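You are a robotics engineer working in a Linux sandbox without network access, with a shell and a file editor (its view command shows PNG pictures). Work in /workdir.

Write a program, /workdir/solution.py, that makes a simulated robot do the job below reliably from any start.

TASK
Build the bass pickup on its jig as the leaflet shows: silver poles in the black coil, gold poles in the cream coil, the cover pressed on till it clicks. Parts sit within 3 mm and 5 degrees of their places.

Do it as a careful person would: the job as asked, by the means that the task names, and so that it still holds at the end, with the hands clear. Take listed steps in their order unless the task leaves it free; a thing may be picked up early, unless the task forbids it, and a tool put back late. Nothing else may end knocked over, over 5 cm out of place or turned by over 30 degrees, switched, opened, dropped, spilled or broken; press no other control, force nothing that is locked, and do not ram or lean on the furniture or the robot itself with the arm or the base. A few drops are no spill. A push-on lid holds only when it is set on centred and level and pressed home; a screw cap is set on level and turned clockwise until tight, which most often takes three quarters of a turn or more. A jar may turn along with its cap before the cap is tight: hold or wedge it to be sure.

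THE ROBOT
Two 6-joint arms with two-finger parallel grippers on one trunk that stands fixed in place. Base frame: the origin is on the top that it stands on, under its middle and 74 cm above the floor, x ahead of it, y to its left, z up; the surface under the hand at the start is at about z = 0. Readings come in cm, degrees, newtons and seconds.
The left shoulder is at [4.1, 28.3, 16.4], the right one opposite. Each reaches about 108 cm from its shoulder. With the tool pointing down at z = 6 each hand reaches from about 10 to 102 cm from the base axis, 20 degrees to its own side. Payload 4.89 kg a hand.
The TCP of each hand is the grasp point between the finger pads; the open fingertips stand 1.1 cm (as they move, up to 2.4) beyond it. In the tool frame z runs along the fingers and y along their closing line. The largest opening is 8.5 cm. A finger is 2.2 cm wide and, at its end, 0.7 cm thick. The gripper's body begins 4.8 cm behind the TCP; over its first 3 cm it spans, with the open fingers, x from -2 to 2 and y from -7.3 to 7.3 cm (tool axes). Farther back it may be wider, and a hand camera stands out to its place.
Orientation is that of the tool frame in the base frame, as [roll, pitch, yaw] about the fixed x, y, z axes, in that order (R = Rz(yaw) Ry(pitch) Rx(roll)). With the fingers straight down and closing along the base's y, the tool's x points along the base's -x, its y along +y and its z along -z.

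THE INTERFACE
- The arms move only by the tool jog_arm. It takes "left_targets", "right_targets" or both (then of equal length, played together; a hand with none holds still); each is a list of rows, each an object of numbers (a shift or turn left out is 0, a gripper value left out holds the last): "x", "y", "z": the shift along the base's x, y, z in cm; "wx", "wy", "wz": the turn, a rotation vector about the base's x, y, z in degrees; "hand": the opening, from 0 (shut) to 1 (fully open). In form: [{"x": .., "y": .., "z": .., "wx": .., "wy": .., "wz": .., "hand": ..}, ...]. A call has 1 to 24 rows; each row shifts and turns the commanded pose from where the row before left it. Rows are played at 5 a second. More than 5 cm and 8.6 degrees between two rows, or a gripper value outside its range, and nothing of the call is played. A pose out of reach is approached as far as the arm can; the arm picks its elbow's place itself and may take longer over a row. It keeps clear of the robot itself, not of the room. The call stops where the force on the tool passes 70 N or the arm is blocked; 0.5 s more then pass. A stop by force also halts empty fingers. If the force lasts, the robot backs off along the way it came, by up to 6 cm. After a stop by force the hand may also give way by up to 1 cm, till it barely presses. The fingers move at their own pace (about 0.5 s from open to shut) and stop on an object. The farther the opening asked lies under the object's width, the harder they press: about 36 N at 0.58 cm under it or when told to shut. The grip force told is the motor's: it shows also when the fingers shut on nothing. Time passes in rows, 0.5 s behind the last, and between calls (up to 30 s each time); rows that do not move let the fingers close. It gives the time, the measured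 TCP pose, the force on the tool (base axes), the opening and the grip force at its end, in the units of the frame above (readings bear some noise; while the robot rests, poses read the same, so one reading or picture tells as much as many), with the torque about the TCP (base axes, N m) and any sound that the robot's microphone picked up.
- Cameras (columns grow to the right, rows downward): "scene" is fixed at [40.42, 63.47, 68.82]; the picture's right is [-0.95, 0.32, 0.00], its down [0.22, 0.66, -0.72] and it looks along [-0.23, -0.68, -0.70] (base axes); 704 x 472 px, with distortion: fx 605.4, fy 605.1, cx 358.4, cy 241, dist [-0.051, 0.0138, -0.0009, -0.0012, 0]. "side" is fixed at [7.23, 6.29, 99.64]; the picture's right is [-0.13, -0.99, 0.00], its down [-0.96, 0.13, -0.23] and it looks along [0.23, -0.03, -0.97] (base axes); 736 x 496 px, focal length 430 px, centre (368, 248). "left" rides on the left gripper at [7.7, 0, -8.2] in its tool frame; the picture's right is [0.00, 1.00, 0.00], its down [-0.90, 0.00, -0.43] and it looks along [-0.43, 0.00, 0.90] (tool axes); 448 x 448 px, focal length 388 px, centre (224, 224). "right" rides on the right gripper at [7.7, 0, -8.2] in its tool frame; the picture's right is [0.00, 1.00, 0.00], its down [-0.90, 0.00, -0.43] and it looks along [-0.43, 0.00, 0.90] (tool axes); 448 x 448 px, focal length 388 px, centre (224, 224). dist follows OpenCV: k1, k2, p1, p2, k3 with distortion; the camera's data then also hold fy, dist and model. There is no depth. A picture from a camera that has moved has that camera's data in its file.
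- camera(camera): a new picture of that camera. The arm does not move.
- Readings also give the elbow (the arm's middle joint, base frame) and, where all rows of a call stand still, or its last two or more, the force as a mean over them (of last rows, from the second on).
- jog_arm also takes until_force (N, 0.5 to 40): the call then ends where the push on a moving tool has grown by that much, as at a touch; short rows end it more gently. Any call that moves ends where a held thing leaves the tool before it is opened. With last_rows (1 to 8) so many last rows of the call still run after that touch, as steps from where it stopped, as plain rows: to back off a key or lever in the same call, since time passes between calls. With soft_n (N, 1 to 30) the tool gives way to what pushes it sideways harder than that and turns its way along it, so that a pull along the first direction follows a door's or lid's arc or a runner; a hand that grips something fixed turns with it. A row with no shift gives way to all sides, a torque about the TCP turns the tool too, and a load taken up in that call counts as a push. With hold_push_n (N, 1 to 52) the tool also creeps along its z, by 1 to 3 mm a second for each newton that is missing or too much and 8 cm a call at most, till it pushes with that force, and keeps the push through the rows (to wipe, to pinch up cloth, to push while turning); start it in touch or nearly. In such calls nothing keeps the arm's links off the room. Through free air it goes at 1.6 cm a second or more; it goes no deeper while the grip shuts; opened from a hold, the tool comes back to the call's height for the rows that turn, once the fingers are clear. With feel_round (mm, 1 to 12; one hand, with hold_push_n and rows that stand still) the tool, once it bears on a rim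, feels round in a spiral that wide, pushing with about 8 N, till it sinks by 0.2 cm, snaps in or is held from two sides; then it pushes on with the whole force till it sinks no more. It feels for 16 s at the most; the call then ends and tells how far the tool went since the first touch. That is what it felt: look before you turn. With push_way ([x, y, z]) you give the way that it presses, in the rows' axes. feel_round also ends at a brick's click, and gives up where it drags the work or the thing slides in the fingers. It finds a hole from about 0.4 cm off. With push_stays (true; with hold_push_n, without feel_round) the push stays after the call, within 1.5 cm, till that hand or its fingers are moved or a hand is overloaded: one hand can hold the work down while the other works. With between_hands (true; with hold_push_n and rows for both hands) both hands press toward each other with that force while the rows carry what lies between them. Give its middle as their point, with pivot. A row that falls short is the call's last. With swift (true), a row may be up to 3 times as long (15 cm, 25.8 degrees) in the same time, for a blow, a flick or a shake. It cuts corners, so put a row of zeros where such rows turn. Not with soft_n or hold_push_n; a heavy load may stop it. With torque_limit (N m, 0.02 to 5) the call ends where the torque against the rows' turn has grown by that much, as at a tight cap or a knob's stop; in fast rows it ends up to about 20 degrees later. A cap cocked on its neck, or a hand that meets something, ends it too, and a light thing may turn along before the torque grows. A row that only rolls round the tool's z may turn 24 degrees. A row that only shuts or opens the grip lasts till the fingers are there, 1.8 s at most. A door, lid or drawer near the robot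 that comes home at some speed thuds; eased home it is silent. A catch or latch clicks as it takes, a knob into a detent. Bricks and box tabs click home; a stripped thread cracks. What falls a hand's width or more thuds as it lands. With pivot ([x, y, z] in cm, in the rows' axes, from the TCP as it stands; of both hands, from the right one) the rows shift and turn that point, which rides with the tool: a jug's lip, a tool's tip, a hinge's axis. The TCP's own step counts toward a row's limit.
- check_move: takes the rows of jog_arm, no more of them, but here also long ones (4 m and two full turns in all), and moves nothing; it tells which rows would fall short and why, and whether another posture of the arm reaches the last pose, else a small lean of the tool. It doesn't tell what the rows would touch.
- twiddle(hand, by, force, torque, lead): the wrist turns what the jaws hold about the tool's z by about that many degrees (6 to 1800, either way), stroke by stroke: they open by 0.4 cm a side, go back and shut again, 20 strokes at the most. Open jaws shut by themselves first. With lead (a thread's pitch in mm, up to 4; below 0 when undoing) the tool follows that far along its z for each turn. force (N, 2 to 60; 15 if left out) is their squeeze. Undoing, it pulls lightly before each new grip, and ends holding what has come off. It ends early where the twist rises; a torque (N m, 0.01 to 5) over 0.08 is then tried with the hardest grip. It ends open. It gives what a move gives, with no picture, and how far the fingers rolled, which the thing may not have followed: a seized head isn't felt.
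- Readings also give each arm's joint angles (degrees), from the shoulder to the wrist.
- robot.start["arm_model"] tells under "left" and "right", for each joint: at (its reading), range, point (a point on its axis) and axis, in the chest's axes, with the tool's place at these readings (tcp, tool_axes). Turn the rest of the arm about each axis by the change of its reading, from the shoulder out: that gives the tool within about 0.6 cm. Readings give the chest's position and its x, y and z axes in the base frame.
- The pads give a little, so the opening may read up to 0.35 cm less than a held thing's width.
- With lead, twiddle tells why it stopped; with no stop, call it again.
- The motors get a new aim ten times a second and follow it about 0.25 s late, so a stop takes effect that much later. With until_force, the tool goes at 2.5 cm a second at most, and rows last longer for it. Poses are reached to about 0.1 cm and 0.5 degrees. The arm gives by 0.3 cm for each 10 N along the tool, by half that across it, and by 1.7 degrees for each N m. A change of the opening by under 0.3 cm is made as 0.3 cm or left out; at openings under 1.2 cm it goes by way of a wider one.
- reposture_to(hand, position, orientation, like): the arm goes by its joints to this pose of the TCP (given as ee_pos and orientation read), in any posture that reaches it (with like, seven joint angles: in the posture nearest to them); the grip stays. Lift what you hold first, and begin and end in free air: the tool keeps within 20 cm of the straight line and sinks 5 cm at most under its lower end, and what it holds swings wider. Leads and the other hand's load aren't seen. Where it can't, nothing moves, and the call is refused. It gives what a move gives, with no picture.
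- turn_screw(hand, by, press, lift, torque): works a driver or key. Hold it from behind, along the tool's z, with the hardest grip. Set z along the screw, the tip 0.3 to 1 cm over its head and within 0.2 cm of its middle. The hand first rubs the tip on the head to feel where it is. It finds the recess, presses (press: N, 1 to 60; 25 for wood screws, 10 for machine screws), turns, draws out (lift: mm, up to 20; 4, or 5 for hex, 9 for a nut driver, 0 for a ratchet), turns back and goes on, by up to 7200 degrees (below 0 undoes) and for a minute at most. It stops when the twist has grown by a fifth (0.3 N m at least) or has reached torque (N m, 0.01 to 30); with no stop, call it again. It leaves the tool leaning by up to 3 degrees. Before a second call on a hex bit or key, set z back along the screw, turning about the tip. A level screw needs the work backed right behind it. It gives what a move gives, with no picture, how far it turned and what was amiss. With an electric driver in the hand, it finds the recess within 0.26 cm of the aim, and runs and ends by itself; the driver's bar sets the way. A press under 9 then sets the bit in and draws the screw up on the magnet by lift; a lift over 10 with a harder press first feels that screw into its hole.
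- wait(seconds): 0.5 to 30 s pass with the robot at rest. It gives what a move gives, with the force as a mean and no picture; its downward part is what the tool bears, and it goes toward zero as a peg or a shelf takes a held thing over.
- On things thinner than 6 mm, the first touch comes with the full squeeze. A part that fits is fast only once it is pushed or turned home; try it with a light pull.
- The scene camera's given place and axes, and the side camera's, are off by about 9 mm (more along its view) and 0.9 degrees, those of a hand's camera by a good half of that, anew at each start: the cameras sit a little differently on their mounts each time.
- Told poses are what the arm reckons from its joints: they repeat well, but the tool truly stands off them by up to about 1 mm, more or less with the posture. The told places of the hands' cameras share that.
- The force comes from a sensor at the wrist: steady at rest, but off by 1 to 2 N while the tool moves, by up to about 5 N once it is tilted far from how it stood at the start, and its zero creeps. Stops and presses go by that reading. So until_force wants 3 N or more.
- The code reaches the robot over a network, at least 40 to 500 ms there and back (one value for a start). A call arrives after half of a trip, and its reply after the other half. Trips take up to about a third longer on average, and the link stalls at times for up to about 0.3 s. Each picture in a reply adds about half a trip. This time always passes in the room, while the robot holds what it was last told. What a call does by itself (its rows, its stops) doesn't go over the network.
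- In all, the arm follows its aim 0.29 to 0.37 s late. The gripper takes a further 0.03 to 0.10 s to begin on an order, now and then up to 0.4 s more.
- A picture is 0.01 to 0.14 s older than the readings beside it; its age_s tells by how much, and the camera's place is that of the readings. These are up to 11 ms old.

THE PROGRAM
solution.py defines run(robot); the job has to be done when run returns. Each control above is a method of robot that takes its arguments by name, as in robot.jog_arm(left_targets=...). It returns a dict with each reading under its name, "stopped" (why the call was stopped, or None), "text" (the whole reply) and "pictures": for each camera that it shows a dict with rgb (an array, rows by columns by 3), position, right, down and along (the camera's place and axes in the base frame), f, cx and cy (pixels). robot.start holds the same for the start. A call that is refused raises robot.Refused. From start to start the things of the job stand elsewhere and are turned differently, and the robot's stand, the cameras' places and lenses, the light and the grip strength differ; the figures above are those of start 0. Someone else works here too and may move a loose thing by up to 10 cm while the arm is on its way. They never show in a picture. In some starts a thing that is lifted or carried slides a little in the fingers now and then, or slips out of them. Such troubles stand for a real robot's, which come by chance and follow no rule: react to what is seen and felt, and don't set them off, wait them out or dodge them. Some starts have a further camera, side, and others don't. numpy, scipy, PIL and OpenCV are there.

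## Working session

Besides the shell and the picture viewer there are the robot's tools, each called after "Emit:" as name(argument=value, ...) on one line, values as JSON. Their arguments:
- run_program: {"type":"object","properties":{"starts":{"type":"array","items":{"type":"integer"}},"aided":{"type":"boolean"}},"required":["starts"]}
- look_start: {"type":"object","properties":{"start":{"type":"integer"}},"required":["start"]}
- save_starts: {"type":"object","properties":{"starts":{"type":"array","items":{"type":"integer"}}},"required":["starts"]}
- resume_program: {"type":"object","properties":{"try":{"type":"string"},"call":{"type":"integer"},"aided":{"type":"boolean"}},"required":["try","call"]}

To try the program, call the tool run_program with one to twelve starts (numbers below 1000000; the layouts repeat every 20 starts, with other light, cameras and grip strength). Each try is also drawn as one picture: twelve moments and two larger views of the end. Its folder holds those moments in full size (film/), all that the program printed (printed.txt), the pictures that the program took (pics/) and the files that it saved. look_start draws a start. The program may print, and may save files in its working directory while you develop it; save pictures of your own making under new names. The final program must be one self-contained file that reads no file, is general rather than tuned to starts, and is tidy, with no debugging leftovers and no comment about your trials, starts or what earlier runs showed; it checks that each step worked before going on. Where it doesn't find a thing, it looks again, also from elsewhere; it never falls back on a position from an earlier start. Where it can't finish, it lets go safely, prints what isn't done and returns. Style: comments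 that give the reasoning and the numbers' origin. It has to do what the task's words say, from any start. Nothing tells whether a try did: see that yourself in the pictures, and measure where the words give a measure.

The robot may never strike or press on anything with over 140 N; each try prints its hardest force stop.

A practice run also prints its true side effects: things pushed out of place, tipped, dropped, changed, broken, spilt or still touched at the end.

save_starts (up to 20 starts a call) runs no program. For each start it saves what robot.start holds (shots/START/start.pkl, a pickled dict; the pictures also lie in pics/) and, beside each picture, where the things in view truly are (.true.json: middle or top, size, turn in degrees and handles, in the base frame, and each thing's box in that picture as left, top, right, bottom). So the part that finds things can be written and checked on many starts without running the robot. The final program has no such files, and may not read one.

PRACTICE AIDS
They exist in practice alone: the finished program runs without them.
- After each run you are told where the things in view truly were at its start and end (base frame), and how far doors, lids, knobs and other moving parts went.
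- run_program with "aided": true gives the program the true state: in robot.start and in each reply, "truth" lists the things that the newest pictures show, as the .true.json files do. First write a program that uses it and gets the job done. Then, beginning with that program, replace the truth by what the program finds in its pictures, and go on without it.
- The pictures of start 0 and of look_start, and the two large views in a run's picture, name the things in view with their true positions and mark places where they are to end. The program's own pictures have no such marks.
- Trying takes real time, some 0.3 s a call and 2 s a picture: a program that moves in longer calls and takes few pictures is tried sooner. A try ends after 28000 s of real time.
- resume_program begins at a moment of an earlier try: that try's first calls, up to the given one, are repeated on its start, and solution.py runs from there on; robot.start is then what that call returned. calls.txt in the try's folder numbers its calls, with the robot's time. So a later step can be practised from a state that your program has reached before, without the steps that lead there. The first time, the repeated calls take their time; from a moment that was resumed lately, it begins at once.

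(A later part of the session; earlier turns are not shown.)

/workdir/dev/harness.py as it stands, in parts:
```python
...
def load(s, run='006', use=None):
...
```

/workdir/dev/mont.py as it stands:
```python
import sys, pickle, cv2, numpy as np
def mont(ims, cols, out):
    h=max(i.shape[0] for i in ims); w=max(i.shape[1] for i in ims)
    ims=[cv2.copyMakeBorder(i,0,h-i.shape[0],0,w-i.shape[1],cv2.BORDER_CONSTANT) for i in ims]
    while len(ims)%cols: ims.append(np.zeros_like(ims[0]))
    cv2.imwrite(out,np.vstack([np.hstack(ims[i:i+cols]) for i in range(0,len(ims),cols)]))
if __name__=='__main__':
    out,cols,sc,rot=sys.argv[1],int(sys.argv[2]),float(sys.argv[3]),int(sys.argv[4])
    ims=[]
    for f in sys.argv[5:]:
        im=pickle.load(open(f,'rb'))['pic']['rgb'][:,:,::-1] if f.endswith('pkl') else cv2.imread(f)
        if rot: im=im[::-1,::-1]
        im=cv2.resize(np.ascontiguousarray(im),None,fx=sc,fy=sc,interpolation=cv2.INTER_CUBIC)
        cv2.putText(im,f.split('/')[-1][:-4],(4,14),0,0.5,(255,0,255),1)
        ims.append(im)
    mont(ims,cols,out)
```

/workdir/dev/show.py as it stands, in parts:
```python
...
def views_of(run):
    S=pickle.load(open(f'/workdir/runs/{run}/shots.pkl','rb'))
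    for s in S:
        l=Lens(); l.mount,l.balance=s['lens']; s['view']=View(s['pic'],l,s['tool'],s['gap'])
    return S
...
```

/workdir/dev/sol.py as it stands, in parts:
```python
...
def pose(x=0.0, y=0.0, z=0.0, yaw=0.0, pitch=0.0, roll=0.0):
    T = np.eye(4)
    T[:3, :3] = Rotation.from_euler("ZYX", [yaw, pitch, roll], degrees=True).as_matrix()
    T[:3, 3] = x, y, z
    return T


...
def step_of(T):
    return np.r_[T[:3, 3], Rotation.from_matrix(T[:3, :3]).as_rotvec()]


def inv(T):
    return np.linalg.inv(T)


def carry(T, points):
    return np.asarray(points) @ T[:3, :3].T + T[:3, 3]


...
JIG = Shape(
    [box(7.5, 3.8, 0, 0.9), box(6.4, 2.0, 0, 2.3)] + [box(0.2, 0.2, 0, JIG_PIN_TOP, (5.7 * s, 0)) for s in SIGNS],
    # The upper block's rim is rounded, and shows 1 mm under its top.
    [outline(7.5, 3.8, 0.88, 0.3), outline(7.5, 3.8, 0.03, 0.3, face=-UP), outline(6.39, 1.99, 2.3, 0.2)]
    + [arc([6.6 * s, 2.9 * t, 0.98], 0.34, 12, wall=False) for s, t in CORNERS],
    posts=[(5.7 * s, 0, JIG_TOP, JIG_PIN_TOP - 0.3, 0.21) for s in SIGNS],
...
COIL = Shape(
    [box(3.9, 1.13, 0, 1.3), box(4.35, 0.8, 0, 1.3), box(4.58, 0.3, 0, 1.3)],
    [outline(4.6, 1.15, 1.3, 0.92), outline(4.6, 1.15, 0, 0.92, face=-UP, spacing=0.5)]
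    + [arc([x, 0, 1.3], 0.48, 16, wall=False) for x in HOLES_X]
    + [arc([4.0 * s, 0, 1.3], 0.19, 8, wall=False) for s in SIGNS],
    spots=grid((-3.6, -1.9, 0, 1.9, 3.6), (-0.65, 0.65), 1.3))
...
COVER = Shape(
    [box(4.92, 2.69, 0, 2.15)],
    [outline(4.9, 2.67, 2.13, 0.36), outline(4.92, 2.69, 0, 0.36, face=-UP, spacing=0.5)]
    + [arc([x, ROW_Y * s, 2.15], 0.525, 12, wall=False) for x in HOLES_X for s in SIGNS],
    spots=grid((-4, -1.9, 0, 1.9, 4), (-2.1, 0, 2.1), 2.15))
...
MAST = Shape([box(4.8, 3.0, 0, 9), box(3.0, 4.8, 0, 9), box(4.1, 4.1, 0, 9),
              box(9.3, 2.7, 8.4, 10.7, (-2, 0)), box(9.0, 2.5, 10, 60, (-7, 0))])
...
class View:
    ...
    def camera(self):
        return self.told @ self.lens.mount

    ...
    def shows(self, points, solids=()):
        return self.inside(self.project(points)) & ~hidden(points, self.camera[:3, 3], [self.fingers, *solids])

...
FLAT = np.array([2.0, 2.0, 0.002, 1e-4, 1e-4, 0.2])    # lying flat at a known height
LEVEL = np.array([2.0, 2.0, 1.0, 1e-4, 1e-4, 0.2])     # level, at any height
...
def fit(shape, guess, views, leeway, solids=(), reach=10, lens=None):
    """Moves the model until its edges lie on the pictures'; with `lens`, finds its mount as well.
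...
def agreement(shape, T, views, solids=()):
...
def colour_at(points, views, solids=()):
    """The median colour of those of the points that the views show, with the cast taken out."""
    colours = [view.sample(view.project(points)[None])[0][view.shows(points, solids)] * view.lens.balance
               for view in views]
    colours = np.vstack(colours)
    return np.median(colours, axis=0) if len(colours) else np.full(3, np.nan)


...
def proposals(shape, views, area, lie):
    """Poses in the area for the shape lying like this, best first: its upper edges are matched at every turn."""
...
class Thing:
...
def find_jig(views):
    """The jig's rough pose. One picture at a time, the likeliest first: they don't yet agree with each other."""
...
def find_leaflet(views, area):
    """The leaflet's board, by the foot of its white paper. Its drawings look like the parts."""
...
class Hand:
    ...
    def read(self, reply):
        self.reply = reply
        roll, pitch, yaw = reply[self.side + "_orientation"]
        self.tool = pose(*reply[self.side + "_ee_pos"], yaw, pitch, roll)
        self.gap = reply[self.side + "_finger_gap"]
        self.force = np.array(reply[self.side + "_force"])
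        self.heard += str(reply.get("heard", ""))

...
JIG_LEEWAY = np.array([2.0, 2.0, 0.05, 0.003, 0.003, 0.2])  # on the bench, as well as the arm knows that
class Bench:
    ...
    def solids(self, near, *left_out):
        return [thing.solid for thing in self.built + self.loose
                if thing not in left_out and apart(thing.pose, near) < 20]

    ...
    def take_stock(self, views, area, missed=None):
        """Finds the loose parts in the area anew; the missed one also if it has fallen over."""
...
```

View /workdir/view/ab.png

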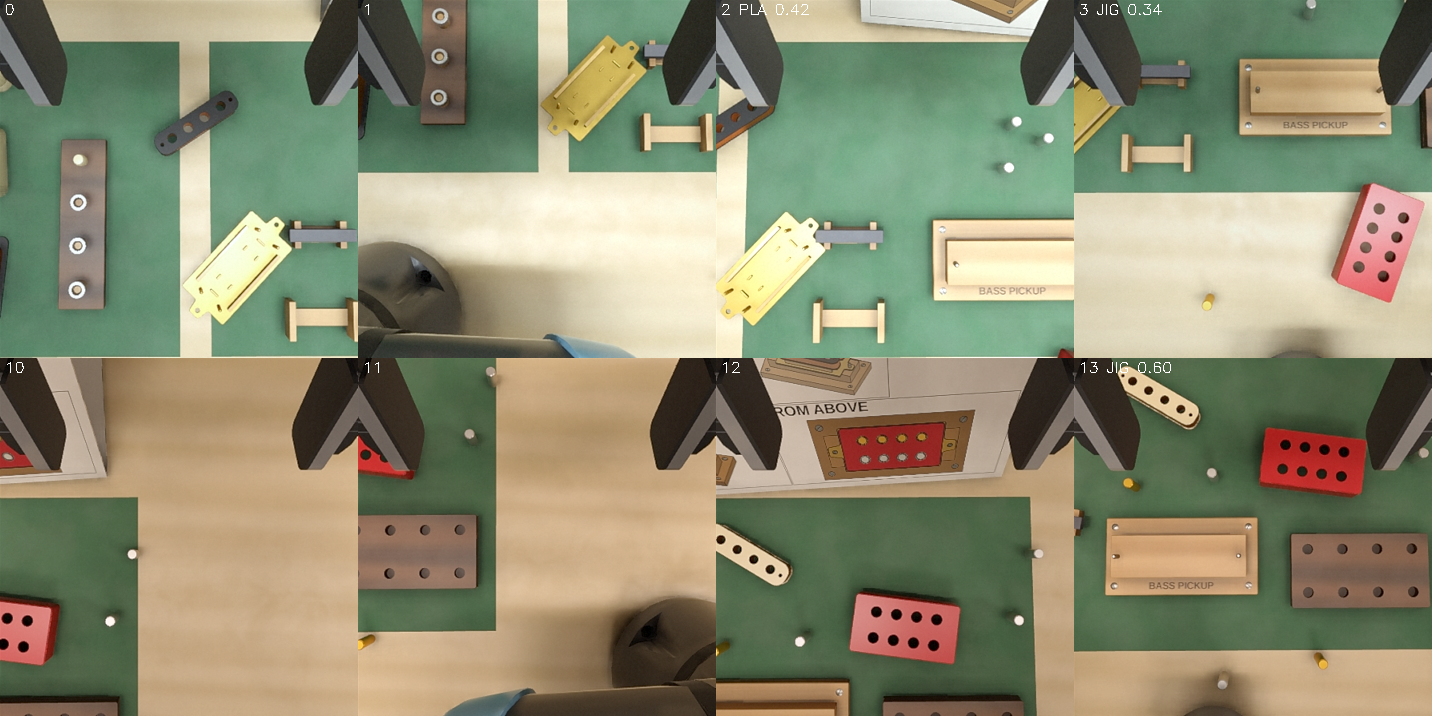

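View /workdir/view/c.png

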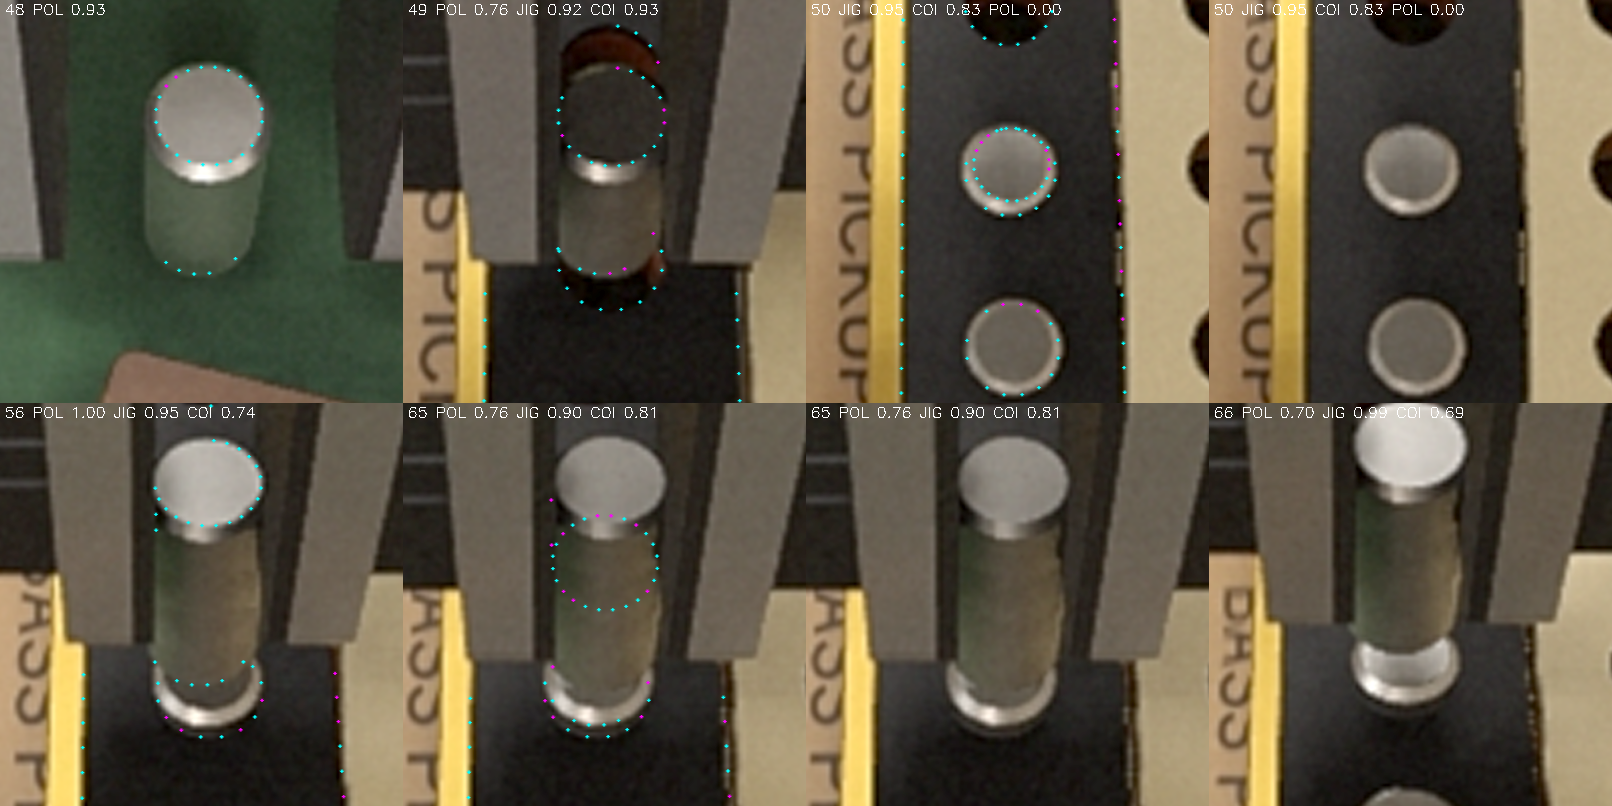

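```bash
cd /workdir; cat > dev/t4.py <<'EOF'
# offline test of the first survey: t4.py 'glob' [-v]
import sys,glob,os,time; sys.path.insert(0,'/workdir/dev')
os.environ['OMP_NUM_THREADS']='1'; os.environ['OPENBLAS_NUM_THREADS']='1'
from show import *
import multiprocessing as mp
cv2.setNumThreads(1)
np.set_printoptions(precision=2, suppress=True, linewidth=200)
sol.note=lambda *a:None
def survey_of(run):
    S=views_of(run)
    n=int(open(f'/workdir/runs/{run}/notes.txt').readline().split()[0][1:])+1
    S=S[:n]
    wide=[s['view'] for s in S if s['view'].camera[2,3]>24.5]
    truth={}
    for s in S:
        for t in s['truth'] or []: truth[t['name'],round(t['centre'][0]),round(t['centre'][1])]=t
    jig=find_jig([s['view'] for s in S[:4]])
    jig,q=fit(JIG,jig,[s['view'] for s in S],JIG_LEEWAY,reach=6)
    return S,wide,list(truth.values()),jig
class B(Bench):
    def __init__(s,jig): s.tall=[Thing("mast", MAST, pose())]; s.built=[Thing('jig',JIG,jig)]; s.loose=[]
def one(run):
    S,views,truth,jig=survey_of(run); b=B(jig); t0=time.time()
    b.tall+=filter(None,[find_leaflet(views,(-6,60,-40,40))])
    b.take_stock(views,b.area)
    used=set(); out=[]; Q={}
    for f in b.loose:
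        if f.name in('magnet rest','plate rest','rack'): continue
        mid=carry(f.pose,[0,0,f.shape.size[2]/2])
        i=min(range(len(truth)),key=lambda i:np.linalg.norm(np.array(truth[i]['centre'])-mid))
        near=truth[i]; d=np.linalg.norm(np.array(near['centre'])-mid)
        q=agreement(f.shape,f.pose,views,b.solids(f.pose,f))
        if d<.6 and f.name.split()[-1] in near['name']:
            used.add(i); k=f.name.split()[-1]; Q[k]=min(Q.get(k,1),q)
            if f.name.split()[0] not in near['name']: out.append('colour')
            if d>.3: out.append('%s d%.2f'%(f.name,d))
        else: out.append('FALSE(%s %.2f at %s near %s %.1f)'%(f.name,q,mid.round(1),near['name'],d))
    out+=['MISSED(%s %s)'%(t['name'],t['centre']) for i,t in enumerate(truth) if i not in used and any(k in t['name'] for k in('pole piece','coil','bass','bar m','base plate'))]
    out+=['no '+n for n in('rack','plate rest') if not any(t.name==n for t in b.loose)]
    if len(b.tall)<2: out.append('NO LEAFLET')
    return '%s %dv %.0fs '%(run,len(views),time.time()-t0)+' '.join('%s %.2f'%(k[:3],v) for k,v in sorted(Q.items()))+' '+' '.join(out)
if __name__=='__main__':
    runs=sorted(os.path.basename(p) for pat in sys.argv[1:] for p in glob.glob('/workdir/runs/'+pat))
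    with mp.Pool(min(8,os.cpu_count())) as P:
        for r in P.imap(one,runs): print(r)
EOF
nproc; python3 dev/t4.py '012*'; cat > dev/t5.py <<'EOF'
from t4 import *
S,views,truth,jig=survey_of('012_start18')
for T in proposals(COVER,views,(-6,56,-41,38),pose())[:3]:
    T2,q=fit(COVER,T,views,LEVEL,reach=4); print(T[:3,3],T2[:3,3],q,[round(agreement(COVER,T2,[v]),2) for v in views], colour_at(carry(T2,COVER.spots),views))
print([s['lens'] for s in S[9:11]])
EOF
python3 dev/t5.py; python3 dev/show.py 012_start16 view/c.png 4 0.9 29:110 30:110n 9n 19n
```

```text
2
012_start10 10v 12s coi 0.96 cov 1.00 mag 0.98 pla 0.99 pol 0.72 FALSE(silver pole 0.65 at [17.  33.6  1.1] near base plate 3.8) FALSE(silver pole 0.73 at [-5.3 -4.2  1.1] near gold pole piece 19.1) no plate rest
012_start11 10v 12s coi 0.80 cov 0.72 mag 0.97 pol 0.67 FALSE(silver pole 0.65 at [25.  26.6  1.1] near base plate 6.5) MISSED(base plate [28.9, 21.4, 0.8])
012_start12 10v 12s coi 0.79 cov 0.68 pla 0.99 pol 0.79 colour FALSE(silver pole 0.63 at [20.3 33.9  1.1] near black coil 3.2) MISSED(bar magnet [31.7, 27.0, 1.3])
012_start13 10v 12s coi 0.86 cov 0.94 mag 0.99 pla 0.96 pol 0.76 colour
012_start14 10v 12s coi 0.70 cov 0.83 pla 0.91 pol 0.72 MISSED(bar magnet [34.8, 14.5, 1.3])
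012_start15 10v 12s coi 0.93 cov 0.92 mag 0.99 pla 0.92 pol 0.74 FALSE(silver pole 0.67 at [19.7 31.7  1.1] near plate rest 10.1)
012_start16 10v 12s coi 0.98 cov 0.98 mag 1.00 pla 0.97 pol 0.72 colour
012_start17 10v 12s coi 0.99 cov 0.93 pla 0.98 pol 0.72 colour MISSED(bar magnet [34.0, 28.6, 1.3])
012_start18 10v 13s coi 0.74 mag 0.95 pla 0.99 pol 0.61 MISSED(silver pole piece [29.7, -20.6, 1.1]) MISSED(gold pole piece [26.9, 8.0, 1.1]) MISSED(bass cover [29.0, -9.9, 1.1]) no rack
012_start19 10v 12s coi 0.95 cov 0.91 mag 0.96 pla 1.00 pol 0.66 
012_start3 10v 12s coi 0.92 cov 0.97 pla 0.96 pol 0.78 FALSE(silver pole 0.75 at [-4.8 -6.2  1.1] near gold pole piece 12.5) MISSED(bar magnet [35.9, 11.8, 1.3])
012_start9 10v 12s coi 0.93 cov 0.81 pla 0.93 pol 0.63 colour FALSE(silver pole 0.75 at [-4.8 -5.2  1.1] near bass cover 17.9) MISSED(bar magnet [31.9, 13.9, 1.3])
[ 28.9 -10.    0. ] [28.9  -9.94 -0.02] 0.65234375 [np.float64(0.0), np.float64(0.0), np.float64(0.65), np.float64(0.73), np.float64(0.0), np.float64(0.39), np.float64(0.0), np.float64(1.0), np.float64(0.45), np.float64(0.0)] [1.47 0.41 0.44]
[29.1 -8.2  0. ] [29.16 -8.07 -0.04] 0.47881899871630296 [np.float64(0.0), np.float64(0.0), np.float64(0.46), np.float64(0.51), np.float64(0.0), np.float64(0.14), np.float64(0.01), np.float64(0.67), np.float64(0.42), np.float64(0.0)] [1.42 0.41 0.33]
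[ 28.7 -11.8   0. ] [ 28.64 -11.83  -0.04] 0.41278295605858856 [np.float64(0.0), np.float64(0.0), np.float64(0.01), np.float64(0.47), np.float64(0.0), np.float64(0.16), np.float64(0.14), np.float64(0.67), np.float64(0.44), np.float64(0.0)] [1.44 0.51 0.38]
[(array([[ 1.  , -0.  , -0.  ,  0.04],
       [ 0.  ,  1.  ,  0.  , -0.26],
       [ 0.  , -0.  ,  1.  ,  0.89],
       [ 0.  ,  0.  ,  0.  ,  1.  ]]), array([0.01, 0.01, 0.01])), (array([[ 1.  , -0.01, -0.01,  0.11],
       [ 0.01,  1.  , -0.01, -0.07],
       [ 0.01,  0.01,  1.  ,  0.15],
       [ 0.  ,  0.  ,  0.  ,  1.  ]]), array([0.01, 0.01, 0.01]))]
```

View /workdir/view/c.png

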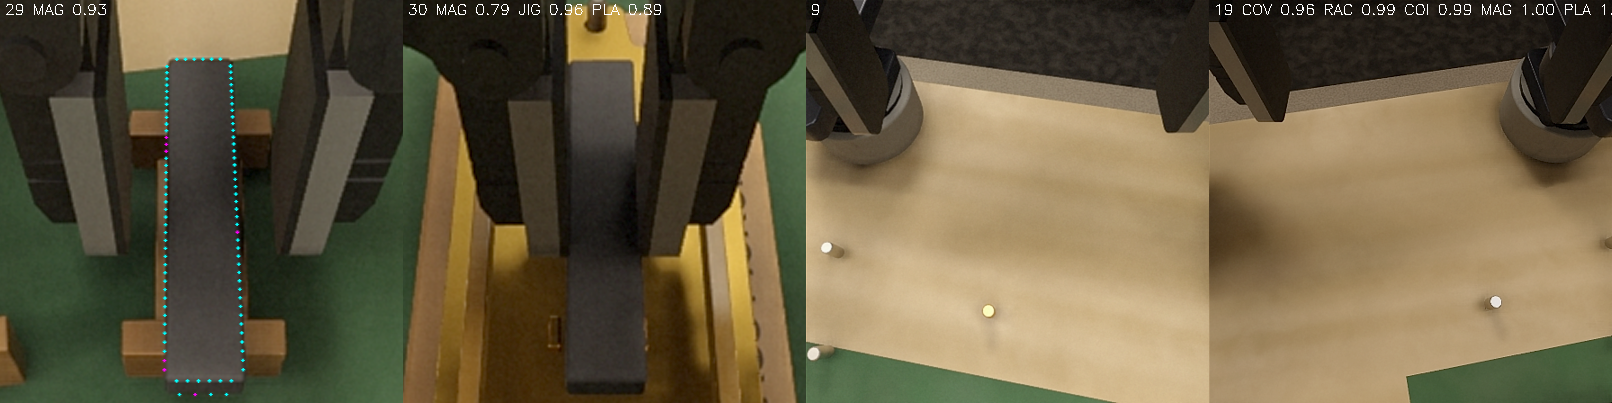

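```bash
cd /workdir; cat > dev/t5.py <<'EOF'
from t4 import *
for run in '012_start18','012_start12','012_start14','012_start16':
    S,views,truth,jig=survey_of(run)
    print(run,len(S),[step_of(S[i]['lens'][0]).round(3) for i in(0,-1)])
    cov=[t for t in truth if 'bass' in t['name']][0]
    coils=[t for t in truth if ' coil' in t['name']]
    for name,sh,T in [('jig',JIG,jig),('cover',COVER,pose(*cov['centre'][:2],0,cov['yaw']))]+[(c['name'],COIL,pose(*c['centre'][:2],0,c['yaw'])) for c in coils]:
        out=[]
        for i,s in enumerate(S):
            v=s['view']
            if v.shows(carry(T,sh.edges[:,:3])).mean()>.7:
                T2,q=fit(sh,T,[v],FLAT,reach=6); out.append('%d%s(%.2f %.2f)%.2f'%(i,s['side'][0],*(T2-T)[:2,3],q))
        print('  ',name,' '.join(out))
EOF
python3 dev/t5.py
cat > dev/t6.py <<'EOF'
# true and fitted shift in the tool frame between the last close look and the first held look
from t4 import *
import re,collections
D=collections.defaultdict(list)
for run in sorted(glob.glob('/workdir/runs/'+sys.argv[1])):
    S=pickle.load(open(run+'/shots.pkl','rb')); L=open(run+'/notes.txt').read().split('\n')
    for a,b in zip(L,L[1:]):
        if ' gap ' in a and ' held ' in b:
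            i,j=int(a.split()[0][1:]),int(b.split()[0][1:])
            f,g=S[i]['fits'][0],S[j]['fits'][0]; sh=getattr(sol,f['shape']); mid=[0,0,sh.size[2]/2]
            key={'POLE_ENDS':'pole piece','COIL':' coil','PLATE':'base plate','MAGNET':'bar m','COVER':'bass'}.get(f['shape'])
            if not key: continue
            tr=[]
            for s in S[i],S[j]:
                ts=[t for t in s['truth'] if key in t['name']]
                tr.append(carry(inv(s['tool']),min(ts,key=lambda t:np.linalg.norm(np.array(t['centre'])-s['tool'][:3,3]))['centre']) if ts else np.full(3,np.nan))
            m=[carry(inv(S[k]['tool'])@T,mid) for k,T in((i,f['T']),(j,g['guess']),(j,g['T']))]
            D[f['shape']].append(np.r_[tr[1]-tr[0],m[1]-m[0],m[2]-m[1],m[0]-tr[0],m[2]-tr[1]])
print('true shift | guess-close | held-guess | close-true | held-true')
for k,v in D.items():
    v=np.array(v); v=v[abs(v).max(1)<1]; print(k,len(v),'\n',v.mean(0),'\n',v.std(0))
EOF
python3 dev/t6.py '012*'
```

```text
012_start18 20 [array([ 0.04, -0.26,  0.89, -0.  , -0.  ,  0.  ]), array([ 0.11, -0.07,  0.15,  0.01, -0.01,  0.01])]
   jig 3l(0.01 0.06)0.98 4l(0.01 0.02)0.98 5l(-0.00 0.05)0.99 6l(0.00 0.03)0.99 7l(0.00 0.04)0.99 8l(-0.01 0.03)0.98 13r(0.01 -0.06)0.96 14r(0.01 -0.05)0.99 15r(-0.01 -0.04)0.98 16r(0.01 -0.06)0.99 17r(0.01 -0.06)0.98 18r(-0.02 -0.04)0.98
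   cover 6l(-0.01 0.02)0.98 12r(-0.11 -0.04)1.00 13r(-0.17 -0.21)1.00
   black coil 9l(-0.14 -0.04)0.99
   cream coil 2l(-0.02 -0.03)1.00 3l(-0.03 0.02)1.00 12r(0.07 -0.12)0.99 13r(-0.07 -0.32)0.95
012_start12 20 [array([-0.2 ,  0.33,  1.05, -0.01,  0.01, -0.  ]), array([-0.09,  0.58,  0.27,  0.01, -0.  , -0.01])]
   jig 2l(-0.05 0.01)0.82 3l(-0.01 0.04)0.98 4l(-0.02 -0.00)0.99 5l(-0.03 0.01)0.97 6l(-0.03 0.04)0.94 7l(-0.01 0.05)0.95 8l(-0.02 -0.01)0.97 14r(0.02 -0.03)0.96 15r(0.02 -0.05)0.98 16r(0.01 0.00)0.98 17r(0.02 -0.01)0.95 18r(0.01 -0.02)0.92
   cover 19r(0.02 0.06)0.92
   black coil 1l(0.02 0.11)0.98 4l(-0.03 0.04)0.97 16r(0.10 -0.07)0.79
   cream coil 2l(-0.01 0.14)1.00 3l(-0.06 0.12)1.00 6l(-0.09 0.28)0.87 12r(0.03 0.03)0.86 13r(-0.00 0.05)0.85 14r(0.00 0.14)0.77 17r(0.02 0.11)0.75
012_start14 20 [array([-0.09,  0.17, -0.13,  0.01, -0.  , -0.  ]), array([-0.61, -0.27,  0.78, -0.02,  0.  ,  0.  ])]
   jig 2l(-0.03 0.00)0.99 3l(0.01 0.07)0.81 4l(-0.01 0.04)0.97 5l(-0.00 0.04)0.98 6l(-0.00 0.01)0.99 7l(-0.02 0.02)0.97 8l(-0.02 0.03)0.97 12r(0.01 -0.02)0.96 13r(-0.01 -0.02)0.85 14r(0.00 -0.01)0.99 15r(0.01 -0.01)0.97 16r(0.01 -0.03)0.99 17r(0.01 -0.03)0.97 18r(0.02 -0.02)0.96
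   cover 12r(0.05 -0.11)0.96
   black coil 0l(-0.07 0.02)1.00 2l(-0.09 0.08)0.97 4l(-0.07 0.07)0.94 16r(0.00 -0.16)0.79
   cream coil 2l(-0.02 0.02)0.96 4l(0.01 0.06)0.93 5l(0.03 0.05)0.95 7l(0.01 0.04)0.97 12r(0.02 -0.09)0.93 15r(0.01 -0.06)0.91 16r(0.01 -0.09)0.85
012_start16 20 [array([0.31, 0.27, 0.77, 0.01, 0.01, 0.  ]), array([ 0.34, -0.32,  0.19, -0.  , -0.01,  0.  ])]
   jig 2l(-0.01 -0.02)0.94 3l(0.01 0.00)0.82 4l(0.01 -0.02)0.98 5l(-0.00 -0.04)0.95 6l(0.02 -0.01)0.91 7l(0.01 -0.03)0.93 8l(0.00 -0.01)0.88 14r(-0.01 0.01)0.93 15r(-0.00 0.01)0.94 16r(-0.03 0.02)0.91 17r(0.01 0.02)0.95 18r(-0.02 0.04)0.87
   cover 6l(0.03 0.17)1.00 10r(-0.04 0.06)0.99 12r(-0.01 0.03)0.99 14r(-0.08 0.27)0.98
   black coil 0l(0.06 -0.00)0.99 4l(-0.02 -0.07)0.95 16r(0.18 0.35)0.94
   cream coil 2l(0.04 0.02)0.96 12r(0.04 0.03)0.96
true shift | guess-close | held-guess | close-true | held-true
PLATE 11 
 [-0.01  0.    0.1   0.01 -0.01  0.02 -0.02 -0.03  0.    0.02  0.    0.05  0.03 -0.03 -0.03] 
 [0.05 0.03 0.15 0.02 0.03 0.01 0.09 0.04 0.   0.06 0.05 0.06 0.08 0.05 0.13]
MAGNET 11 
 [ 0.02 -0.01  0.03 -0.    0.01  0.    0.02 -0.02  0.    0.03 -0.02  0.    0.03 -0.02 -0.02] 
 [0.04 0.08 0.05 0.   0.03 0.01 0.05 0.04 0.   0.03 0.04 0.   0.06 0.05 0.04]
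COIL 20 
 [-0.01 -0.01  0.05  0.   -0.    0.01  0.   -0.01  0.   -0.01 -0.    0.05  0.01 -0.01  0.  ] 
 [0.04 0.04 0.04 0.   0.03 0.01 0.05 0.03 0.01 0.05 0.03 0.   0.07 0.05 0.04]
POLE_ENDS 78 
 [ 0.    0.02 -0.01  0.   -0.    0.01 -0.01  0.01 -0.    0.01  0.01 -0.    0.    0.    0.01] 
 [0.04 0.07 0.04 0.01 0.05 0.01 0.06 0.05 0.01 0.08 0.07 0.01 0.09 0.06 0.04]
COVER 7 
 [-0.03 -0.03  0.03 -0.   -0.01  0.02  0.01  0.03  0.01 -0.04 -0.01  0.03 -0.    0.04  0.02] 
 [0.03 0.1  0.04 0.01 0.07 0.01 0.04 0.06 0.01 0.07 0.06 0.   0.11 0.06 0.04]
```

```bash
cd /workdir; cat > dev/t7.py <<'EOF'
# true slides between the grip and the first held look
from t4 import *
for run in sorted(p for a in sys.argv[1:] for p in glob.glob('/workdir/runs/'+a)):
    S=pickle.load(open(run+'/shots.pkl','rb')); L=open(run+'/notes.txt').read().split('\n')
    for n,(a,b) in enumerate(zip(L,L[1:])):
        if ' gap ' in a and ' held ' in b:
            i,j=int(a.split()[0][1:]),int(b.split()[0][1:])
            key={'POLE_ENDS':'pole piece','COIL':' coil','PLATE':'base plate','MAGNET':'bar m','COVER':'bass'}.get(S[j]['fits'][0]['shape'])
            if not key or not S[i]['truth']: continue
            tt=[min([t for t in s['truth'] if key in t['name']],key=lambda t:np.linalg.norm(np.array(t['centre'])-s['tool'][:3,3]),default=None) for s in(S[i],S[j])]
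            if None in tt: continue
            tr=[carry(inv(s['tool']),t['centre']) for s,t in zip((S[i],S[j]),tt)]
            if abs(tr[1]-tr[0]).max()>.19 or tt[1]['tilt']>1: print(run[-11:],j,key,tr[1]-tr[0],'tilts',tt[0]['tilt'],tt[1]['tilt'],'|',b,'|',L[n+2] if 'slid' in L[n+2] else '')
EOF
python3 dev/t7.py '012*'; grep -h -B3 -A6 'slipped' runs/012_start3/notes.txt | cut -c1-220; grep SLIP runs/012*/moves.txt; grep -c ' slid ' runs/012*/notes.txt | tr '\n' ' '; grep -h felt runs/012*/notes.txt | wc -l;  grep -h ' set ' runs/012*/notes.txt | wc -l
```

```text
012_start10 22 base plate [-0.01 -0.03  0.57] tilts 11 10 | #22 held 0.59 [-0.24 0.14 0.00 | -0.2 -1.5 -0.7] [0.86 0.64 0.19] | #22 slid 0.92 [0.13 0.07 -0.45 | 0.1 -10.2 -0.2]
012_start13 64 pole piece [-0.02  0.01 -0.03] tilts 0 2 | #64 held 0.92 [0.07 0.05 0.00 | -0.0 0.0 0.0] [1.16 1.2  1.28] | 
012_start14 61 pole piece [ 0.02 -0.04  0.01] tilts 0 2 | #61 held 0.93 [-0.08 0.01 0.00 | 0.0 0.0 0.0] [1.16 0.86 0.2 ] | 
012_start17 49 pole piece [-0.02  0.19 -0.03] tilts 0 3 | #49 held 0.97 [0.08 0.13 0.00 | -0.0 0.0 0.0] [1.27 1.33 1.45] | 
012_start18 49 pole piece [ 0.05 -0.05 -0.02] tilts 0 2 | #49 held 1.0 [-0.14 -0.05 0.00 | 0.0 -0.0 0.0] [1.3  1.33 1.38] | #49 slid 1.0 [-0.00 -0.04 0.15 | 0.1 -3.6 -0.0]
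012_start19 53 pole piece [-0.01 -0.06 -0.03] tilts 0 2 | #53 held 0.97 [0.04 0.05 0.00 | 0.0 0.0 0.0] [0.86 0.88 0.91] | 
012_start19 61 pole piece [-0.03 -0.   -0.01] tilts 0 3 | #61 held 0.9 [-0.02 0.05 -0.00 | 0.0 -0.0 -0.0] [0.94 0.68 0.13] | 
012_start19 69 pole piece [-0.04 -0.08  0.04] tilts 0 3 | #69 held 0.9 [-0.02 0.02 -0.00 | 0.0 0.0 0.0] [0.9  0.64 0.12] | 
/012_start9 66 pole piece [ 0.03  0.2  -0.02] tilts 0 2 | #66 held 1.0 [-0.01 0.05 0.00 | -0.0 0.0 0.0] [0.94 0.94 0.98] | 
/012_start9 90 bass [-0.04  0.19  0.04] tilts 0 0 | #90 held 0.75 [0.06 0.09 -0.00 | 0.2 -0.6 -0.4] [1.13 0.23 0.23] | 
#38 close cream coil cream coil 1.0 [0.03 0.00 0.00 | 0.0 0.0 -0.2] [1.49 1.42 1.2 ]
#39 close cream coil cream coil 0.98 [0.01 0.01 0.00 | 0.0 0.0 -0.0] [1.12 1.05 0.85]
#39 gap 2.27 2.3
#39 SETBACK the cream coil slipped out
#40 jig 0.96 [-0.01 -0.00 -0.01 | -0.0 0.0 -0.0]
#40 base 0.92 [0.02 0.02 -0.00 | -0.0 -0.0 0.5]
#41 seated? cream coil False 0.52 [0.37 0.05 0.25] [-0.04 0.32 -0.06 | 8.2 -0.1 -0.5]
#44 stock [('gold pole', [23.8, -9.8, 0.0], 0), ('silver pole', [20.1, -9.7, 0.0], 0), ('cream coil', [38.1, -6.0, 1.1], 90)]
#44 plan right cream coil [38.1 -6.   1.1] tilt 90 cost -0.59 lean 0
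#45 close cream coil cream coil 0.98 [0.02 0.06 -0.02 | -0.3 -0.1 -0.3] [1.09 1.05 0.89]
#46 close cream coil cream coil 0.96 [0.01 0.04 -0.02 | -0.2 -0.0 -0.0] [0.98 0.91 0.7 ]
#46 gap 1.28 1.3
#46 SETBACK the cream coil slipped out
#49 stock [('cream coil', [41.8, -5.7, 0.0], 0), ('gold pole', [44.2, -9.7, 0.0], 0)]
#49 plan right cream coil [41.8 -5.7  0. ] tilt 0 cost -0.58 lean 0
#50 close cream coil cream coil 0.99 [0.02 0.02 0.00 | 0.0 -0.0 -0.0] [1.72 1.67 1.48]
#51 close cream coil cream coil 0.97 [0.04 0.02 0.00 | 0.0 -0.0 -0.0] [1.13 1.06 0.85]
#51 gap 2.3 2.3
#52 held 0.9 [-0.02 -0.01 0.00 | 0.0 0.1 0.2] [1.   0.91 0.68]
runs/012_start3/moves.txt:#39 SLIP [31.03 -2.02  9.33] 0.0 stopped in row 7 (right hand): the held thing left the tool; the commanded pose is now the measured one None
runs/012_start3/moves.txt:#46 SLIP [38.61 -5.95  9.78] 0.0 stopped in row 6 (right hand): the held thing left the tool; the commanded pose is now the measured one None
runs/012_start10/notes.txt:4 runs/012_start11/notes.txt:0 runs/012_start12/notes.txt:0 runs/012_start13/notes.txt:8 runs/012_start14/notes.txt:0 runs/012_start15/notes.txt:0 runs/012_start16/notes.txt:1 runs/012_start17/notes.txt:3 runs/012_start18/notes.txt:2 runs/012_start19/notes.txt:1 runs/012_start3/notes.txt:0 runs/012_start9/notes.txt:2 22
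138
```

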